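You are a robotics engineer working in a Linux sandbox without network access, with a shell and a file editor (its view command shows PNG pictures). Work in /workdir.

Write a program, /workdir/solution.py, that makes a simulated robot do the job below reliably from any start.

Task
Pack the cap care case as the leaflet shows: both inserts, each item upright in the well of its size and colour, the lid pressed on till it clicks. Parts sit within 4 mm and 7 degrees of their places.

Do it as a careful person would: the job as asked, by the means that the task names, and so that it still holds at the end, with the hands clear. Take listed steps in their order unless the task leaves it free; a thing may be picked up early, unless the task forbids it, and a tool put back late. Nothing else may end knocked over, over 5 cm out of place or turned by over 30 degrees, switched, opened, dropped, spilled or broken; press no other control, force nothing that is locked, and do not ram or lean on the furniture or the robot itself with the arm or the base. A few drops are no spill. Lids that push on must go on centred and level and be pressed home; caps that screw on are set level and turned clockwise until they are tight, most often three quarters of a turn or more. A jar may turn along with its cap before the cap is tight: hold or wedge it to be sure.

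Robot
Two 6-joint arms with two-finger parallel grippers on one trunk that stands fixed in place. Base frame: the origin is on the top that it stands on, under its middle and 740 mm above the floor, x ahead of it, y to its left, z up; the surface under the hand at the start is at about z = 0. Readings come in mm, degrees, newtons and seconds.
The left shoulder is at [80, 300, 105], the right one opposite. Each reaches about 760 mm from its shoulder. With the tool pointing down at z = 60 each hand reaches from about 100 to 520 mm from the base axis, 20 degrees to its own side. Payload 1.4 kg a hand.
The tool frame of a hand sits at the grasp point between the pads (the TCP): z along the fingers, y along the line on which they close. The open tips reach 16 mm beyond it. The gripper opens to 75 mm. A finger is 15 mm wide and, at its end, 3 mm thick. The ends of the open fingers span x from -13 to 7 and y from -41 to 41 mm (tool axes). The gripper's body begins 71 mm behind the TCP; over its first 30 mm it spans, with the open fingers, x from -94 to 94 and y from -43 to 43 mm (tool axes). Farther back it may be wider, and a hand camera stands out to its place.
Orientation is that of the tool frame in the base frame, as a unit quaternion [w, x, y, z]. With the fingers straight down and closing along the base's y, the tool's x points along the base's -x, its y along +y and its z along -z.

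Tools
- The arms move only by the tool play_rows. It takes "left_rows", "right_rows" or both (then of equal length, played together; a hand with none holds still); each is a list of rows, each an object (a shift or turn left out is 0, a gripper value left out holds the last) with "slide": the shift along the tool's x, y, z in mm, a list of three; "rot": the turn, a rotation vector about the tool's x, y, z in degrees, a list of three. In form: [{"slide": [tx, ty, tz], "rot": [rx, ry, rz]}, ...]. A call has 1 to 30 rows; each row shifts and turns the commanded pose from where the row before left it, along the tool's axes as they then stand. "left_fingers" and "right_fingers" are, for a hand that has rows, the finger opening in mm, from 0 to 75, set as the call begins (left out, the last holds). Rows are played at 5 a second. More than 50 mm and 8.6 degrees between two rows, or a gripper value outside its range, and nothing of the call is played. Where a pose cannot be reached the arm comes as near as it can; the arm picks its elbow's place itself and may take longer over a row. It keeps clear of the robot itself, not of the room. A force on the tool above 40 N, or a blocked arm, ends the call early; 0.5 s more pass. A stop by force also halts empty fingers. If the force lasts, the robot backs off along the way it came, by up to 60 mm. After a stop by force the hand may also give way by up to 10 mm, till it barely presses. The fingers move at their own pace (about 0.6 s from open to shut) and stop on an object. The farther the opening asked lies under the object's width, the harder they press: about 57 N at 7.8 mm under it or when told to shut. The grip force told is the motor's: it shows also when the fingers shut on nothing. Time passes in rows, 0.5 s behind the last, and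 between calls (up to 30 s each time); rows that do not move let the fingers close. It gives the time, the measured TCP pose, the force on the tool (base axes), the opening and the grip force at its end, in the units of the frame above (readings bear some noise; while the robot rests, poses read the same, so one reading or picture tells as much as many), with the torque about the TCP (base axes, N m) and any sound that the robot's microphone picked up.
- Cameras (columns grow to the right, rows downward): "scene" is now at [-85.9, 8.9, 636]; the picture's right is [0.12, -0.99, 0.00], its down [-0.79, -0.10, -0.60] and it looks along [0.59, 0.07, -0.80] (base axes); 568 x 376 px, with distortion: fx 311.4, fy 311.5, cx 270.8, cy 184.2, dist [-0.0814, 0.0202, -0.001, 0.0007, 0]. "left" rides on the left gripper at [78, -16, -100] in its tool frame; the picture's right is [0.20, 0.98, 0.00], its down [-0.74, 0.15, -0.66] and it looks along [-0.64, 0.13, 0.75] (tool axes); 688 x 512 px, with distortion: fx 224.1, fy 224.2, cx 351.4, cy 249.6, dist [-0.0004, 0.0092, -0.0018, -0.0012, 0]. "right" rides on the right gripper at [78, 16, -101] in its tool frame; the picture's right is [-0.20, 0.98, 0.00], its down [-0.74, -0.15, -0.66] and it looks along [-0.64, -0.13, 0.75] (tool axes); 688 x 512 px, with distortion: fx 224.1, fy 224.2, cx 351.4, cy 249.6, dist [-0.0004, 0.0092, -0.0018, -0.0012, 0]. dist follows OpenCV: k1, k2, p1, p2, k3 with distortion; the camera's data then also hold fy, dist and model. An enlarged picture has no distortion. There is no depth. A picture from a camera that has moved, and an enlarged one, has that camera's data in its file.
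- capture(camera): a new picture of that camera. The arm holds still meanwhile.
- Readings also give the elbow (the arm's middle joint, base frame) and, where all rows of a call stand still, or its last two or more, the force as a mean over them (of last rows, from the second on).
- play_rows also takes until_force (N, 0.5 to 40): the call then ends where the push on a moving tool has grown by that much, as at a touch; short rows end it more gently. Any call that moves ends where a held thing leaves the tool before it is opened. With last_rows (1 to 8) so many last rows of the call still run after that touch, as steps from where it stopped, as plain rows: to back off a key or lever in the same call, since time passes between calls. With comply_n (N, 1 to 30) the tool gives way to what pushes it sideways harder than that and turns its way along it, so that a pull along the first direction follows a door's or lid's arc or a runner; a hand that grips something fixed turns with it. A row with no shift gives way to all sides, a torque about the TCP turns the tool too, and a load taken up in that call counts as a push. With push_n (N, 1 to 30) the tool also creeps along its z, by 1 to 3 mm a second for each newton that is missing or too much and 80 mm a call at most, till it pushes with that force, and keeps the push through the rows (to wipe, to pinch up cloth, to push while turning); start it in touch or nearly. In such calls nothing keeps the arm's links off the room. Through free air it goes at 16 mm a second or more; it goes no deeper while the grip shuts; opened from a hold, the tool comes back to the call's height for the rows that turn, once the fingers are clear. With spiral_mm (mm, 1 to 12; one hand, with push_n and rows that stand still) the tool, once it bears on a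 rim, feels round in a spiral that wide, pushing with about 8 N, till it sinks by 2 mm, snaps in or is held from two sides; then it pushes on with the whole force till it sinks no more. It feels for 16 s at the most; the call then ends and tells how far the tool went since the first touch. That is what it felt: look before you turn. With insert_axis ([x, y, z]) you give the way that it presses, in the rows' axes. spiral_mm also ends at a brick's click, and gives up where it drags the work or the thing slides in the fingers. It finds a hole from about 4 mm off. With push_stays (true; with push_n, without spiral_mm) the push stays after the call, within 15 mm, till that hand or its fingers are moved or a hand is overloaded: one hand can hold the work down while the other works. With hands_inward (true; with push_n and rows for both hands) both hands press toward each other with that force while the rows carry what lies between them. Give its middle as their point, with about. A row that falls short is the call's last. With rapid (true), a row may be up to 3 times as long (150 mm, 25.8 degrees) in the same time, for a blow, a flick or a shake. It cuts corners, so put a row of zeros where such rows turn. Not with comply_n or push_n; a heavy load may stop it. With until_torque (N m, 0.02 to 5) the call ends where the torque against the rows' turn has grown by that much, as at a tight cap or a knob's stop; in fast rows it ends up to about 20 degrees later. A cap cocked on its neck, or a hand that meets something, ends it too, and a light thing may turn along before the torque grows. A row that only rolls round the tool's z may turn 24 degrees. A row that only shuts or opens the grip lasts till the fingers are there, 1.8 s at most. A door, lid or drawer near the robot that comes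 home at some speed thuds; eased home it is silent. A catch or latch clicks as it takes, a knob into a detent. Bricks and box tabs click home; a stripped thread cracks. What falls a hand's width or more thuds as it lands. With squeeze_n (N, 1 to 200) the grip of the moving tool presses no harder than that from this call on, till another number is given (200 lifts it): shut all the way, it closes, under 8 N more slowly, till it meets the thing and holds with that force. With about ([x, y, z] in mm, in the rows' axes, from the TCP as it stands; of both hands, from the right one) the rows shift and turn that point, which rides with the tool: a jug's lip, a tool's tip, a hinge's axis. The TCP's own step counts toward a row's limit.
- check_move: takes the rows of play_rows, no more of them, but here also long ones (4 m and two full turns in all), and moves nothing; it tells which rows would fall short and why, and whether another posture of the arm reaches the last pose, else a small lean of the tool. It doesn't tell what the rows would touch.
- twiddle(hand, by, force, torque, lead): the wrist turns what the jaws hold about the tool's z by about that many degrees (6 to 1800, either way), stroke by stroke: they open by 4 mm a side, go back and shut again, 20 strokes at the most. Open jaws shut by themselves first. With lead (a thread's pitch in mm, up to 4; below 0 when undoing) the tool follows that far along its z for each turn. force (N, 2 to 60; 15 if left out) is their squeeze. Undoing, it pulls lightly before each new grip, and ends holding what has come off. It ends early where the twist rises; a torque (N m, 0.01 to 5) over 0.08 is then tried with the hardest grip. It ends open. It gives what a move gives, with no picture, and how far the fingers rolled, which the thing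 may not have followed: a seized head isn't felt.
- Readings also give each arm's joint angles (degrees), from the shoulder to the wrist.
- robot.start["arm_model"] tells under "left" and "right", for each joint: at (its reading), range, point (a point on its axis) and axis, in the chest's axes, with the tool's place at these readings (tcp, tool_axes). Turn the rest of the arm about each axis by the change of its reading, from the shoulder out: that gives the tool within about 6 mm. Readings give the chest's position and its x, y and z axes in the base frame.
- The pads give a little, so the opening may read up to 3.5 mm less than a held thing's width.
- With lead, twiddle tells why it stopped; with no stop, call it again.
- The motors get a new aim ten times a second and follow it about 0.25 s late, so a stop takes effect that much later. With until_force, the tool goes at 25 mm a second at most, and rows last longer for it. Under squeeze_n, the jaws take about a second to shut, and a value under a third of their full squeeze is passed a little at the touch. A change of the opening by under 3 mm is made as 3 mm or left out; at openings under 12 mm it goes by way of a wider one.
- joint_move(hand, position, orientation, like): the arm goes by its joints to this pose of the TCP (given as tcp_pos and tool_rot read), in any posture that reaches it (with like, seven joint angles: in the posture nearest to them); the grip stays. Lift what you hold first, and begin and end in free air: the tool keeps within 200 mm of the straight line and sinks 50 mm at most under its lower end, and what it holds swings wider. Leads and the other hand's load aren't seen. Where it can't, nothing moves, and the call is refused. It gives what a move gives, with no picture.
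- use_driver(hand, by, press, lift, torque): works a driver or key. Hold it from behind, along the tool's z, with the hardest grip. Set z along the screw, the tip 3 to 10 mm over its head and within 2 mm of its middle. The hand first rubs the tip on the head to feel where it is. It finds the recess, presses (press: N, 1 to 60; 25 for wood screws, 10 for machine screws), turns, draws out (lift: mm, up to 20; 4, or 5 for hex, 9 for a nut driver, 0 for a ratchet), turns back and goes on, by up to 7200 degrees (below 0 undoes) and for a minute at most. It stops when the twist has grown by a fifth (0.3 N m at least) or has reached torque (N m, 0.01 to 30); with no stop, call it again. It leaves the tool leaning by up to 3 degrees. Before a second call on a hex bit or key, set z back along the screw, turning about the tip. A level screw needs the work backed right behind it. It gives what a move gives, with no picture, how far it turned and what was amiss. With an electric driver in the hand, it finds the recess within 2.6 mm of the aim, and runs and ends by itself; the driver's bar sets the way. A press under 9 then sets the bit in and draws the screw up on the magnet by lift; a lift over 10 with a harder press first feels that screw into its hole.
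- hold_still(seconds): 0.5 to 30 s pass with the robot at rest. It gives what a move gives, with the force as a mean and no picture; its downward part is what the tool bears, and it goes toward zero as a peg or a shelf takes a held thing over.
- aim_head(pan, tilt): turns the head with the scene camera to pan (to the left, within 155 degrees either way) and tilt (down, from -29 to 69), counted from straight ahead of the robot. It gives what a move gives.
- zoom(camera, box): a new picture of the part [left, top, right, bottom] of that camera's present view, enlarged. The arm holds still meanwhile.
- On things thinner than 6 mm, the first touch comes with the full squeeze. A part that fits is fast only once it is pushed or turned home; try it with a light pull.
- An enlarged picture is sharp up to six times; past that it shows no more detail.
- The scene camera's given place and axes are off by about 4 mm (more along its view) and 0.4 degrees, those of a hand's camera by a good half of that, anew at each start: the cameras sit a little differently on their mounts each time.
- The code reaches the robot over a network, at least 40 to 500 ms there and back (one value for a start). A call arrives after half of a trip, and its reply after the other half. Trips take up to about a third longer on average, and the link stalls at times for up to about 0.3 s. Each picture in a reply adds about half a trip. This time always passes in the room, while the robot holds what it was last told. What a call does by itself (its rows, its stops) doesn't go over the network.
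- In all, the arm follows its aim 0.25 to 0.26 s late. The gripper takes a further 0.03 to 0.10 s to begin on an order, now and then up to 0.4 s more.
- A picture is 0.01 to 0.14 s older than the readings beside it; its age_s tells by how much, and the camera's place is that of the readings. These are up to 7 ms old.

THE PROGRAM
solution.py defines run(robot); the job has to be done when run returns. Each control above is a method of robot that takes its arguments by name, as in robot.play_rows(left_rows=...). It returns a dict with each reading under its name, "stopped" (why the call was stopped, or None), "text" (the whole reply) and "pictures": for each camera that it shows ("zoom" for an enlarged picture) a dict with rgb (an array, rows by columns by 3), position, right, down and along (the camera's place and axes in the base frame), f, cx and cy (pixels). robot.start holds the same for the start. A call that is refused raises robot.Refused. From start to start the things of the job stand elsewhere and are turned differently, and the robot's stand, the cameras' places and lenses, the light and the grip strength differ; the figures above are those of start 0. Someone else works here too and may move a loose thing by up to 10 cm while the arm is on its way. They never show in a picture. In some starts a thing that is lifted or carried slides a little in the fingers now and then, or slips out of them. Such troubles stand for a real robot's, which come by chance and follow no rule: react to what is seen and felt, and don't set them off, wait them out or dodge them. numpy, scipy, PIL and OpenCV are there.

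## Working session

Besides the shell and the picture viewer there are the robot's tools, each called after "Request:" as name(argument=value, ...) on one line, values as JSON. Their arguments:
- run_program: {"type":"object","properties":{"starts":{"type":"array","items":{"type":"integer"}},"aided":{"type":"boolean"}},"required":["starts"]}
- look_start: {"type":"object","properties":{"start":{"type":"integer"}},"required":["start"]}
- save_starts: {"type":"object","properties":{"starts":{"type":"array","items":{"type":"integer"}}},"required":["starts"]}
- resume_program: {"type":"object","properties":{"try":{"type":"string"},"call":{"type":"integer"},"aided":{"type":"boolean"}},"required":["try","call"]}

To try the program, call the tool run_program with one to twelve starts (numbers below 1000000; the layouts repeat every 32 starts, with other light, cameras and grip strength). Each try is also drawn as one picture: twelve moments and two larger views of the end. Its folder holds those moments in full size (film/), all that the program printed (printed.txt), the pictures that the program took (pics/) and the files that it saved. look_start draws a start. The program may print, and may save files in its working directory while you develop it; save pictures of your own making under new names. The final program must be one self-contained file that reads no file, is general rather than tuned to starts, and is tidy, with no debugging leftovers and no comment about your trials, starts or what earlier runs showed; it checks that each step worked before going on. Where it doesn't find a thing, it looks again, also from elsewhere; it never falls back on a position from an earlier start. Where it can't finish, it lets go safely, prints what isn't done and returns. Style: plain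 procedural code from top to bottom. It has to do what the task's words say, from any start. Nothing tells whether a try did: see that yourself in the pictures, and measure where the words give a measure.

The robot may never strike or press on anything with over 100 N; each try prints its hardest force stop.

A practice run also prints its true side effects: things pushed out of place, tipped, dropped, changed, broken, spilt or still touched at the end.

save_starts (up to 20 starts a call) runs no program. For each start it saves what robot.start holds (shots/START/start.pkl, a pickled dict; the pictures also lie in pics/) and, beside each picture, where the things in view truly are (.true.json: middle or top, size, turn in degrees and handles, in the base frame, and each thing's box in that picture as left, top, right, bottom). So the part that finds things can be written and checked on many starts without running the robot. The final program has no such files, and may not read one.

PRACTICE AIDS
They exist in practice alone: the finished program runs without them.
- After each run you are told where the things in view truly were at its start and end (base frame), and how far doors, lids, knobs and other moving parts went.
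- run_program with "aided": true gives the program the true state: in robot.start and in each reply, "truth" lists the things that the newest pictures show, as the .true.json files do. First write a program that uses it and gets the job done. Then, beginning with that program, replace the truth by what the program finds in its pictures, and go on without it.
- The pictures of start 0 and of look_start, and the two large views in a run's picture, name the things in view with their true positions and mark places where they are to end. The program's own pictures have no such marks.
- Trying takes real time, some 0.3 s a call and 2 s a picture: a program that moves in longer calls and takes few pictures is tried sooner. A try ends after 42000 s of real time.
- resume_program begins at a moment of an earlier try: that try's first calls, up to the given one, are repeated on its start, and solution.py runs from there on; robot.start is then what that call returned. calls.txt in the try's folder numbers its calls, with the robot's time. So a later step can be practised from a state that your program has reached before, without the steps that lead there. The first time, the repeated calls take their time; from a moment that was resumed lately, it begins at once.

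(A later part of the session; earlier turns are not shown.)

```bash
cd /workdir && ls && wc -l src/*.py && cat build.sh
```

```text
a1.py
a2.pkl
a2.py
a3.py
big.py
build.sh
col.py
col2.py
ds.py
dv.py
dv2.py
e1.py
e10.py
e11.py
e12.py
e13.py
e14.py
e15.py
e16.py
e17.py
e18.py
e19.py
e2.py
e20.py
e21.py
e3.py
e4.py
e5.py
e6.py
e7.py
e8.py
e9.py
e_tmp.py
ed.py
exp_lib.py
g1.py
g10.py
g11.py
g2.py
g3.py
g4.py
g5.py
g6.py
g7.py
g8.py
g9.py
gfit.pkl
gfit0.pkl
gfit1.pkl
guard.pkl
h1.py
h10.py
h11.py
h12.py
h13.py
h2.py
h3.py
h4.py
h5.py
h6.py
h7.py
h8.py
h9.py
k1.py
k2.py
kin.py
kin0.py
lg.py
mont.py
mp.py
ns.sh
p.py
pics
resume.txt
rp.py
rr.py
runs
s1.py
shots
sol.py
solution.py
spy.py
src
src_035
src_038
src_040
start0
sv.py
t.py
t1.py
t2.py
t3.py
t4.py
tab.py
trk.py
wk.py
xl.py
   104 src/10_base.py
   263 src/20_shapes.py
   122 src/30_arm.py
   212 src/40_vision.py
   310 src/45_belief.py
   204 src/50_find.py
   145 src/55_clear.py
    86 src/60_move.py
   235 src/65_plan.py
    71 src/70_survey.py
   258 src/80_handle.py
   150 src/90_run.py
  2160 total
#!/bin/bash
cd /workdir
cat src/[0-9]*.py > sol.py
if [ -n "$1" ]; then cat sol.py "$@" > solution.py; else cp sol.py solution.py; fi
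python3 -c "import ast;ast.parse(open('/workdir/solution.py').read())"
```

```bash
cd /workdir && cat src/10_base.py src/20_shapes.py src/30_arm.py
```

```text
"""Pack the cap care case: inserts, jars, bottles, rolls and blocks, pens, lid.

Lengths are in mm and angles in degrees; a pose is a 4x4 matrix in the base frame.
"""
import itertools
from types import SimpleNamespace

import cv2
import numpy as np
from scipy.sparse.csgraph import dijkstra
from scipy.spatial import ConvexHull
from scipy.spatial.transform import Rotation

# ---------------------------------------------------------------- poses


def spin(axis, angle):
    """Rotation matrices about axis 0, 1 or 2; the angle may be an array."""
    angle = np.radians(angle)
    i, j = (axis + 1) % 3, (axis + 2) % 3
    rot = np.zeros(np.shape(angle) + (3, 3))
    rot[..., axis, axis] = 1
    rot[..., i, i] = rot[..., j, j] = np.cos(angle)
    rot[..., j, i] = np.sin(angle)
    rot[..., i, j] = -np.sin(angle)
    return rot


def pose(place=(0, 0, 0), rot=np.eye(3)):
    place, rot = np.asarray(place, float), np.asarray(rot, float)
    out = np.zeros(np.broadcast_shapes(place.shape[:-1], rot.shape[:-2]) + (4, 4))
    out[..., :3, :3] = rot
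    out[..., :3, 3] = place
    out[..., 3, 3] = 1
    return out


def standing(x, y, yaw=0.0, z=0.0):
    return pose(np.stack(np.broadcast_arrays(x, y, z), -1), spin(2, yaw))


def inverse(frame):
    rot = np.swapaxes(frame[..., :3, :3], -1, -2)
    return pose(-(rot @ frame[..., :3, 3:])[..., 0], rot)


def carry(frame, points):
    """Points (n by 3) taken through one pose or through each of many."""
    return np.asarray(points, float) @ np.swapaxes(frame[..., :3, :3], -1, -2) + frame[..., None, :3, 3]


def nudge(step):
    """The pose of a shift and a rotation vector (six numbers)."""
    step = np.asarray(step, float)
    rot = Rotation.from_rotvec(step[..., 3:].reshape(-1, 3), degrees=True).as_matrix()
    return pose(step[..., :3], rot.reshape(step.shape[:-1] + (3, 3)))


def step_of(frame):
    return np.concatenate([frame[..., :3, 3], Rotation.from_matrix(frame[..., :3, :3]).as_rotvec(degrees=True)], -1)


def adjoint(frame):
    """Turns a small step in the frame's own axes into the same step in the outer axes."""
    rot = frame[:3, :3]
    out = np.zeros((6, 6))
    out[:3, :3] = out[3:, 3:] = rot
    out[:3, 3:] = np.radians(np.cross(frame[:3, 3], rot.T).T)
    return out


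def lifted(frame, height):
    return pose([0, 0, height]) @ frame


def yaw_of(frame):
    return np.degrees(np.arctan2(frame[..., 1, 0], frame[..., 0, 0]))


def lean_of(frame):
    return np.degrees(np.arccos(np.clip(frame[..., 2, 2], -1, 1)))


def wrap(angle, period=360.0):
    return (angle + period / 2) % period - period / 2


def norm(vector):
    return np.linalg.norm(vector, axis=-1)


def unit(vector):
    return vector / np.maximum(norm(vector), 1e-9)[..., None]


def box_planes(low, high):
    return np.c_[np.vstack([np.eye(3), -np.eye(3)]), np.r_[high, np.negative(low)]]


def moved_planes(frame, planes):
    normals = planes[:, :3] @ frame[:3, :3].T
    return np.c_[normals, planes[:, 3] + normals @ frame[:3, 3]]


# ---------------------------------------------------------------- what the things look like

COLOURS = {
    'wood': (170, 135, 90), 'orange': (225, 115, 48), 'green': (88, 140, 82), 'blue': (75, 108, 170),
    'purple': (130, 80, 150), 'pink': (230, 130, 145), 'yellow': (235, 190, 58), 'teal': (52, 147, 142),
    'black': (52, 50, 48), 'red': (220, 68, 57), 'tan': (210, 170, 112), 'white': (240, 226, 203),
    'cream': (245, 220, 175), 'brown': (128, 85, 54), 'grey': (150, 145, 138), 'slate': (118, 116, 114),
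    'felt': (64, 98, 67), 'navy': (62, 72, 98), 'hole': (40, 23, 11), 'dark': (36, 33, 30), 'rack': (185, 140, 85),
    'steel': (125, 130, 150), 'paper': (185, 165, 140), 'print': (72, 72, 56),
}
SIDE_LIGHT = np.array([0.6, 0.54, 0.48])
UP = np.array([0.0, 0.0, 1.0])
INSERT_TOP, CASE_FLOOR, CASE_TOP, LID_TOP, LID_SEAT, RACK_TOP = 20.0, 6.0, 32.0, 72.0, 19.0, 24.0
BAYS = {'grey insert': -74.5, 'green insert': 74.5}
RIM = 4.2

# name: insert, x and y of the well, half sizes (a radius where the second is 0), colour, form
ITEMS = {
    'balm jar': ('grey insert', 42.1, 61.1, 19, 0, 'purple', 'jar'),
    'paste jar': ('grey insert', 42.1, 0, 19, 0, 'pink', 'jar'),
    'wax jar': ('grey insert', 42.1, -61.1, 19, 0, 'yellow', 'jar'),
    'proofer bottle': ('grey insert', -42.1, 61.1, 15, 0, 'orange', 'bottle'),
    'rinse bottle': ('grey insert', -42.1, 0, 15, 0, 'green', 'bottle'),
    'wash bottle': ('grey insert', -42.1, -61.1, 15, 0, 'blue', 'bottle'),
    'lint refill': ('green insert', 51.5, 61.1, 17, 0, 'white', 'roll'),
    'stain soap': ('green insert', 51.5, 0, 11, 23, 'cream', 'block'),
    'felt brush': ('green insert', 51.5, -61.1, 11, 23, 'brown', 'brush'),
    'sweatband tape': ('green insert', 0.3, 61.1, 20, 0, 'tan', 'roll'),
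    'suede eraser': ('green insert', 0.3, -61.1, 9, 18, 'grey', 'block'),
    'teal fabric pen': ('green insert', -50.5, 68.5, 7, 0, 'teal', 'pen'),
    'purple fabric pen': ('green insert', -50.5, 22.8, 7, 0, 'purple', 'pen'),
    'black fabric pen': ('green insert', -50.5, -22.8, 7, 0, 'black', 'pen'),
    'red fabric pen': ('green insert', -50.5, -68.5, 7, 0, 'red', 'pen'),
}


def contour(a, b, spacing, inset=0.0):
    """Points and outward normals round a circle (b = 0) or a rectangle, short of its corners by inset."""
    if b == 0:
        turn = np.linspace(0, 2 * np.pi, max(16, round(2 * np.pi * round(a) / spacing)), endpoint=False)
        normals = np.stack([np.cos(turn), np.sin(turn), 0 * turn], -1)
        return a * normals, normals
    points, normals = [], []
    for side, (out, half) in enumerate([(a, b), (b, a)] * 2):
        count = max(2, round(2 * round(half) / spacing))
        along = ((np.arange(count) + 0.5) / count * 2 - 1) * (half - inset)
        rot = spin(2, 90 * side)
        points.append(np.stack([out + 0 * along, along, 0 * along], -1) @ rot.T)
        normals.append(np.tile(rot[:, 0], (count, 1)))
    return np.vstack(points), np.vstack(normals)


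def tone(colour, upward=1.0):
    """The tone of a colour on a face that looks upward by so much."""
    light = SIDE_LIGHT + (1 - SIDE_LIGHT) * np.clip(upward, 0, 1)
    return np.log(light * colour + 20)


def add_edge(shape, points, face, other, across=None, radius=0.0, colours=None, weight=1.0):
    """An edge between two faces, or a change of colour on one face in the direction across."""
    face, other = np.broadcast_to(face, points.shape), np.broadcast_to(other, points.shape)
    across = unit(face + other) if across is None else np.broadcast_to(across, points.shape)
    along = unit(np.cross(face, across))
    contrast = unit(tone(COLOURS[colours[1]]) - tone(COLOURS[colours[0]])) if colours else np.zeros(3)
    rest = np.tile([*contrast, radius, weight], (len(points), 1))
    shape['edges'].append(np.hstack([points, along, across, face, other, rest]))


def add_spots(shape, points, normals, colour):
    shape['spots'].append(np.hstack(np.broadcast_arrays(points, normals, COLOURS[colour])))


def add_solid(shape, a, b, low, high, x=0.0, y=0.0):
    """An upright prism as the planes that bound it: a normal and an offset each."""
    sides = 16 if b == 0 else 4
    normals = np.vstack([spin(2, np.arange(sides) * 360 / sides)[:, :, 0], UP, -UP])
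    reach = [a] * sides if b == 0 else [a, b, a, b]
    shape['solids'].append(np.c_[normals, normals @ [x, y, 0] + [*reach, high, -low]])


def add_part(shape, a, b, low, high, radius, spacing, foot=True, crease=0.3):
    """A cylinder or box with rounded edges; its foot is left out where it stands on another part."""
    add_solid(shape, a, b, low, high)
    points, normals = contour(a - radius, b and b - radius, spacing, 1.0)
    add_edge(shape, points + (high - radius) * UP, UP, normals, radius=radius, weight=crease)
    if foot:
        add_edge(shape, points + (low + radius) * UP, -UP, normals, radius=radius, weight=crease)
    heights = np.linspace(low + radius + 1, high - radius - 1, max(2, round((high - low) / spacing)))
    if b == 0:
        shape['flanks'].append((a, heights))
    for sx, sy in itertools.product((-1, 1), (-1, 1)) if b else ():
        corner = np.array([sx * (a - radius), sy * (b - radius), 0])
        add_edge(shape, corner + heights[:, None] * UP, [sx, 0, 0], [0, sy, 0], radius=radius, weight=crease)


def add_band(shape, a, b, heights, colour):
    points, normals = contour(a, b, 9, 3)
    for height in heights:
        add_spots(shape, points + height * UP, normals, colour)


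def add_stripe(shape, radius, height, below, above):
    points, normals = contour(radius, 0, 2.5)
    add_edge(shape, points + height * UP, normals, normals, UP, colours=(below, above))


def add_top(shape, a, b, height, colour, spacing=5):
    add_spots(shape, contour(a, b, spacing)[0] + height * UP, UP, colour)


def new_shape(a, b, height, period, patch):
    """period: the turn after which it looks the same; patch: height, half sizes and colour of its top."""
    return dict(a=a, b=b, height=height, period=period, patch=patch, edges=[], flanks=[], spots=[], solids=[], clear=0,
                shrink=1.2, middle=height / 2 * UP, extent=norm([a, b, height / 2]))


def item_shape(a, b, colour, form):
    height = {'bottle': 77.5, 'pen': 80, 'roll': 60 if colour == 'white' else 42}.get(form, 44)
    shape = new_shape(a, b, height, 180 if b else 0, (height, a, b, colour))
    if form == 'jar':
        add_part(shape, a, 0, 0, height, 2.5, 2.5)
        add_top(shape, 13, 0, height, colour)
        add_band(shape, a, 0, (10, 36), colour)
        for level, colours in ((5.1, ('white', colour)), (27, (colour, 'white')), (30.6, ('white', colour))):
            add_stripe(shape, a, level, *colours)
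    elif form == 'bottle':
        shape['patch'] = (height, 11, 0, colour)
        add_part(shape, 15.1, 0, 0, 57.7, 5, 2.5, foot=False, crease=0)
        points, normals = contour(a - 1.5, 0, 2.5)
        add_edge(shape, points + 1.5 * UP, -UP, normals, radius=1.5, weight=0)
        add_part(shape, 10.3, 0, 63, height, 1.5, 2.5, foot=False)
        add_top(shape, 6, 0, height, colour)
        add_band(shape, 11, 0, (69,), colour)
        add_band(shape, a, 0, (12, 51), colour)
        add_band(shape, a, 0, (25, 43), 'white')
        add_stripe(shape, a, 23, colour, 'white')
        add_stripe(shape, a, 49, 'white', colour)
    elif form == 'pen':
        add_part(shape, 6.9, 0, 0, height, 2, 2.0, crease=0)
        add_top(shape, 2, 0, height, colour)
        add_band(shape, a, 0, (56, 70), colour)
        add_band(shape, a, 0, (12, 30, 40), 'white')
        add_stripe(shape, a, 46.2, 'white', colour)
    elif form == 'roll':
        shape['patch'] = (height, 9, 0, 'hole')
        add_part(shape, a, 0, 0, height, 1.4, 2.5)
        points, normals = contour(10, 0, 2.0)
        add_edge(shape, points + height * UP, UP, UP, normals, colours=('hole', colour))
        add_top(shape, 5, 0, height, 'hole')
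        add_top(shape, a / 2 + 5.5, 0, height, colour, 4)
        add_band(shape, a, 0, (15, height - 12), colour)
    elif form == 'block':
        add_part(shape, a, b, 0, height, 1.5, 2.5, crease=0.5)
        add_top(shape, a / 2, b - 5, height, colour)
        add_band(shape, a, b, (12, 38), colour)
    else:
        shape['shrink'] = 2.0
        add_part(shape, a, b, 21.3, height, 6, 2.5, foot=False, crease=0)
        add_part(shape, a - 1, b - 1, 0, 21.3, 2.0, 4.0, crease=0)
        add_top(shape, a / 2, b - 6, height, colour)
        add_band(shape, a, b, (33,), colour)
        add_band(shape, a - 1, b - 1, (10,), 'dark')
    return shape


def insert_shape(name, body):
    """A slab with a handle in its middle and a coloured rim round each well."""
    shape = new_shape(72, 92, 42, 360, (INSERT_TOP, 72, 92, body))
    add_part(shape, 72, 92, 0, INSERT_TOP, 0.0, 9.0)
    add_solid(shape, 6, 16, INSERT_TOP, 42)
    for insert, x, y, a, b, colour, _ in ITEMS.values():
        if insert != name:
            continue
        for grow, colours in ((1, ('dark', colour)), (1 + RIM, (colour, body))):
            points, normals = contour(a + grow, b and b + grow, 4.0, 1.0)
            inside = np.abs(points[:, 0] + x) < 71
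            add_edge(shape, points[inside] + [x, y, INSERT_TOP], UP, UP, normals[inside], colours=colours)
        points = contour(a + 1 + RIM / 2, b and b + 1 + RIM / 2, 10)[0]
        add_spots(shape, points + [x, y, INSERT_TOP], UP, colour)
    for x, y in itertools.product((-17 if body == 'slate' else -32, -68), range(-80, 81, 16)):
        add_spots(shape, np.array([[x, y, INSERT_TOP]]), UP, body)
    return shape


def case_shape():
    """A base with a ledge for the lid, a tapering lip with a bright top, and a rib between the bays."""
    shape = new_shape(154, 99, CASE_TOP, 180, (CASE_TOP / 2, 154, 99, 'navy'))
    shape['shrink'] = 0.9
    ledge, rib = 18.5, 16.2
    for sign in (-1, 1):
        add_solid(shape, 1.5, 95.7, 0, CASE_TOP, x=sign * 149)
        add_solid(shape, 150.5, 1.5, 0, CASE_TOP, y=sign * 94.2)
        add_solid(shape, 3.25, 99, 0, ledge, x=sign * 150.75)
        add_solid(shape, 154, 3.15, 0, ledge, y=sign * 95.85)
    add_solid(shape, 1.3, 92.6, 0, rib)
    points, normals = contour(153.8, 98.6, 7, 8)
    add_edge(shape, points, -UP, normals, weight=0)
    add_edge(shape, points + ledge * UP, UP, normals, weight=0.3)
    points, normals = contour(148.6, 93.75, 6, 5)
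    taper = unit(normals + 0.65 * UP)
    add_edge(shape, points - 0.45 * normals + CASE_TOP * UP, UP, UP, normals, colours=('navy', 'steel'), weight=0.7)
    add_edge(shape, points + 0.45 * normals + CASE_TOP * UP, taper, taper, normals, colours=('steel', 'navy'), weight=0.7)
    add_edge(shape, points + 0.45 * normals + CASE_TOP * UP, UP, taper, weight=0)
    add_edge(shape, points + 1.9 * normals + (CASE_TOP - 2.3) * UP, taper, normals, weight=0)
    points, normals = contour(147.4, 92.6, 9, 6)
    add_edge(shape, points + CASE_FLOOR * UP, UP, UP, normals, weight=0.3)
    points, normals = contour(1.3, 90, 7)
    sides = normals[:, 0] ** 2 > 0.5
    add_edge(shape, points[sides] + rib * UP, UP, normals[sides], weight=0)
    for x in (-120, -75, -30, 30, 75, 120):
        add_spots(shape, np.array([[x, y, CASE_FLOOR] for y in (-70, -25, 25, 70)], float), UP, 'navy')
    return shape


def lid_shape():
    """A clear box that tapers toward its top, with a handle."""
    shape = new_shape(154, 99, 94, 180, (94, 45, 12, 'navy'))
    shape['clear'], shape['shrink'] = 1, 1.6
    add_part(shape, 152.5, 97.4, 0, 71, 0.0, 6.0, foot=False, crease=0.15)
    points, normals = contour(154, 99, 6, 5)
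    add_edge(shape, points, -UP, normals, weight=0)
    add_part(shape, 45, 12, LID_TOP, 94, 4.5, 2.5, crease=0)
    add_top(shape, 34, 4, 94, 'navy')
    add_band(shape, 45, 12, (86,), 'navy')
    return shape


def rack_shape():
    shape = new_shape(90, 20, RACK_TOP, 180, None)
    add_part(shape, 90, 20, 0, RACK_TOP, 0.0, 5.0, crease=1.0)
    add_top(shape, 85, 15, RACK_TOP, 'rack', 15)
    return shape


def leaflet_shape():
    """A board that leans back; its own origin lies under the dark picture at its lower right."""
    board = pose([-23.5, 100, 0], spin(1, -60))
    shape = new_shape(75, 210, 257, 360, (40, 22, 52, 'print'))
    shape['middle'] = carry(board, [[148.5, 0, 0]])[0]
    face = board[:3, 2]
    shape['solids'].append(moved_planes(board, box_planes((-3, -210, -12), (297, 210, 0))))
    points, normals = contour(148.5, 210, 12, 4)
    low = points[:, 0] < 0
    add_edge(shape, carry(board, points[low] + [148.5, 0, 0]), face, face, normals[low] @ board[:3, :3].T, weight=0.5)
    points, normals = contour(34.2, 53.5, 5, 2)
    add_edge(shape, carry(board, points + [46.3, -101, 0]), face, face, normals @ board[:3, :3].T, colours=('print', 'paper'))
    for x, y in itertools.product((25, 47, 69), (-140, -115, -85, -60)):
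        add_spots(shape, carry(board, [[x, y, 0]]), UP, 'print')
    for x, y in itertools.product((20, 45, 70), (-185, -25, 25, 180)):
        add_spots(shape, carry(board, [[x, y, 0]]), UP, 'paper')
    return shape


def stacked(shape):
    return {**shape, 'edges': np.vstack(shape['edges']), 'spots': np.vstack(shape['spots'])}


SHAPES = {name: stacked(shape) for name, shape in {
    **{name: item_shape(*row[3:]) for name, row in ITEMS.items()},
    'grey insert': insert_shape('grey insert', 'slate'), 'green insert': insert_shape('green insert', 'felt'),
    'care case': case_shape(), 'case lid': lid_shape(), 'pen rack': rack_shape(), 'leaflet': leaflet_shape()}.items()}


# ---------------------------------------------------------------- the arms

HANDS = {'left': -1, 'right': 1}
LOW = np.array([-148.0, -88, 17, -88, 2, -118])
HIGH = np.array([173.0, 118, 175, 88, 178, 118])
WRIST_TO_TCP = np.array([44.0, 0.0, 166.3])
DOWN = np.diag([-1.0, 1.0, -1.0])
UPPER_ARM, FOREARM, FOREARM_CRANK = 264.0, np.hypot(245, 60), np.arctan2(60, 245)


def arm_base(hand):
    return np.array([60.0, -300.0 * HANDS[hand], 105.0])


def links(hand, joints):
    """The poses of the five links and of the tool, for one set of joint angles or for many."""
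    side, q = HANDS[hand], np.moveaxis(np.asarray(joints, float), -1, 0)
    turret = pose(arm_base(hand), spin(2, side * q[0]))
    upper = turret @ pose([20, 0, 0], spin(1, q[1]))
    fore = upper @ pose([0, 0, UPPER_ARM], spin(1, q[2] - 90))
    wrist = fore @ pose([245, 0, 60], spin(1, q[3] - 90))
    neck = wrist @ pose([0, 0, -74], DOWN @ spin(0, side * (q[4] - 90)))
    return turret, upper, fore, wrist, neck, neck @ pose(rot=spin(2, side * q[5])) @ pose(WRIST_TO_TCP)


def tool_of(hand, joints):
    return links(hand, joints)[-1]


def joints_of(hand, tool):
    """The joint angles for tool poses; out of reach, the elbow's angle falls under its limit."""
    side, rot = HANDS[hand], tool[..., :3, :3]
    centre = tool[..., :3, 3] - rot @ WRIST_TO_TCP - arm_base(hand)
    swing = np.degrees(np.arctan2(centre[..., 1], centre[..., 0]))
    rot = spin(2, -swing) @ rot
    lean = np.degrees(np.arcsin(np.clip(-rot[..., 1, 2], -1, 1)))
    pitch = np.degrees(np.arctan2(-rot[..., 0, 2], -rot[..., 2, 2]))
    rest = np.swapaxes(spin(1, pitch) @ DOWN @ spin(0, lean), -1, -2) @ rot
    out = norm(centre[..., :2]) - 20 + 74 * np.sin(np.radians(pitch))
    up = centre[..., 2] + 74 * np.cos(np.radians(pitch))
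    cosine = (out ** 2 + up ** 2 - UPPER_ARM ** 2 - FOREARM ** 2) / (2 * UPPER_ARM * FOREARM)
    bend = np.arccos(np.clip(cosine, -1, 1))
    shoulder = np.degrees(np.arctan2(out, up) - np.arctan2(FOREARM * np.sin(bend), UPPER_ARM + FOREARM * np.cos(bend)))
    elbow = np.degrees(bend + FOREARM_CRANK)
    return np.stack([side * swing, shoulder, np.where(cosine > 1, -100 * cosine, elbow),
                     wrap(pitch + 180 - shoulder - elbow), 90 + side * lean, side * yaw_of(rest)], -1)


def slack(joints):
    """How many degrees the joints stay short of their limits and the elbow short of straight."""
    return np.minimum(joints - np.maximum(LOW, [-148, -88, 24, -88, 12, -118]), np.minimum(HIGH, [173, 118, 175, 88, 168, 118]) - joints).min(-1)


def grip_turn(yaw, tilt):
    """The tool's axes: fingers down and closing across yaw, then tilted toward yaw about the line they close on."""
    return spin(2, yaw) @ spin(1, -np.asarray(tilt, float)) @ DOWN


def tool_read(reply, hand):
    w, x, y, z = reply[hand + '_tool_rot']
    return pose(reply[hand + '_tcp_pos'], Rotation.from_quat([x, y, z, w]).as_matrix())


def joint_line(hand, start, goal, length=40.0, angle=7.0):
    """Joint angles from start to goal, in steps that move the tool by that length and angle at most."""
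    tools = tool_of(hand, np.linspace(start, goal, 25))
    steps = step_of(inverse(tools[:-1]) @ tools[1:])
    count = 24 * max(norm(steps[:, :3]).max() / length, norm(steps[:, 3:]).max() / angle)
    return np.linspace(start, goal, int(count) + 2)[1:]


def gravity(hand, joints):
    """The torque (N m) that the arm's own weight puts on joints 2 to 5."""
    turret, upper, fore, wrist, neck, tool = links(hand, joints)
    pivots = [frame[..., :3, 3] for frame in (upper, fore, wrist, neck)]
    centres = [(a + b) / 2 for a, b in zip(pivots, pivots[1:])] + [carry(tool, [[-38, 0, -90]])[..., 0, :]]
    axes = [turret[..., :3, 1]] * 3 + [HANDS[hand] * neck[..., :3, 0]]
    torques = []
    for j in range(4):
        lever = sum(mass * (centre - pivots[j]) for mass, centre in zip((1.4, 1.0, 0.8, 0.6)[j:], centres[j:]))
        torques.append(0.00981 * (lever[..., 0] * axes[j][..., 1] - lever[..., 1] * axes[j][..., 0]))
    return np.stack(torques, -1)


def ball_row(start, end, radius, count):
    return np.c_[np.linspace(start, end, count), np.full(count, radius)]


# The finger from tip to root: z in the tool's axes, x of its back edge, thickness. Its front edge is at x = 7.
FINGER = np.array([[16, -9, 3], [6, -13, 4], [-4, -19, 6], [-12, -25, 7.5], [-20, -32, 9], [-30, -42, 12],
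                   [-40, -52, 16], [-50, -68, 21], [-60, -95, 26], [-72, -95, 30]], float)
FINGER_POINTS = np.array([(x, y, z) for z, back, thick in FINGER for y in (0, thick)
                          for x in np.linspace(back, 7, int((7 - back) / (9 if z > -35 else 14)) + 2)])
FINGER_PLANES = np.unique(ConvexHull(FINGER_POINTS).equations.round(4), axis=0) * [1, 1, 1, -1]
PALM_BALLS = np.vstack([ball_row((-85, y, -85), (-4, y, -85), 15, 6) for y in (-36, -12, 12, 36)]
                       + [ball_row((-44, 0, -166), (-44, 0, -115), 34, 3)])
LINK_BALLS = [np.zeros((0, 4)), ball_row((0, 0, 120), (0, 0, 264), 42, 5), ball_row((30, 0, 50), (245, 0, 60), 40, 7),
              np.vstack([ball_row((0, 0, -35), (0, 0, -74), 42, 2), ball_row((45, 0, -74), (75, 0, -74), 37, 2)]), np.zeros((0, 4))]
LINK_BOXES = [(0, box_planes((-34, -34, -105), (34, 34, -35))), (0, box_planes((-20, -42, -40), (50, 42, 30))),
              (1, box_planes((-22, -28, 0), (22, 28, 240))), (2, box_planes((-40, -40, -32), (32, 40, 60))),
              (2, box_planes((0, -25, 38), (275, 25, 85))), (3, box_planes((-35, -35, -105), (35, 35, 0))),
              (3, box_planes((35, -32, -106), (100, 32, -42))), (4, box_planes((-30, -30, 0), (30, 30, 70)))]
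TURRETS = [box_planes(arm_base(hand) - (55, 55, 105), arm_base(hand) + 55) for hand in HANDS]
STAND = [box_planes((-45, -45, 0), (45, 45, 60)), box_planes((-120, -25, 0), (10, 25, 200)),
         box_planes((22, 198, -5), (98, 402, 8)), box_planes((22, -402, -5), (98, -198, 8))]
MAST = box_planes((-200, -40, 150), (-80, 40, 700))


def hand_balls(hand, opening):
    """The gripper and its camera as balls (x, y, z, radius) in the tool's axes."""
    finger = np.c_[FINGER_POINTS + [0, opening / 2, 0], np.zeros(len(FINGER_POINTS))]
    lens = (84, 16 * HANDS[hand], -107)
    return np.vstack([finger, finger * [1, -1, 1, 1], PALM_BALLS, [[*lens, 21]], ball_row((-10, 0, -150), lens, 9, 7)])


def hand_solids(opening):
    """The fingers and the palm as solids in the tool's axes."""
    finger = FINGER_PLANES + np.outer(FINGER_PLANES[:, 1], [0, 0, 0, opening / 2])
    half = max(50, opening / 2 + 30)
    return [finger, finger * [1, -1, 1, 1], box_planes((-100, -half, -101), (11, half, -70))]
```

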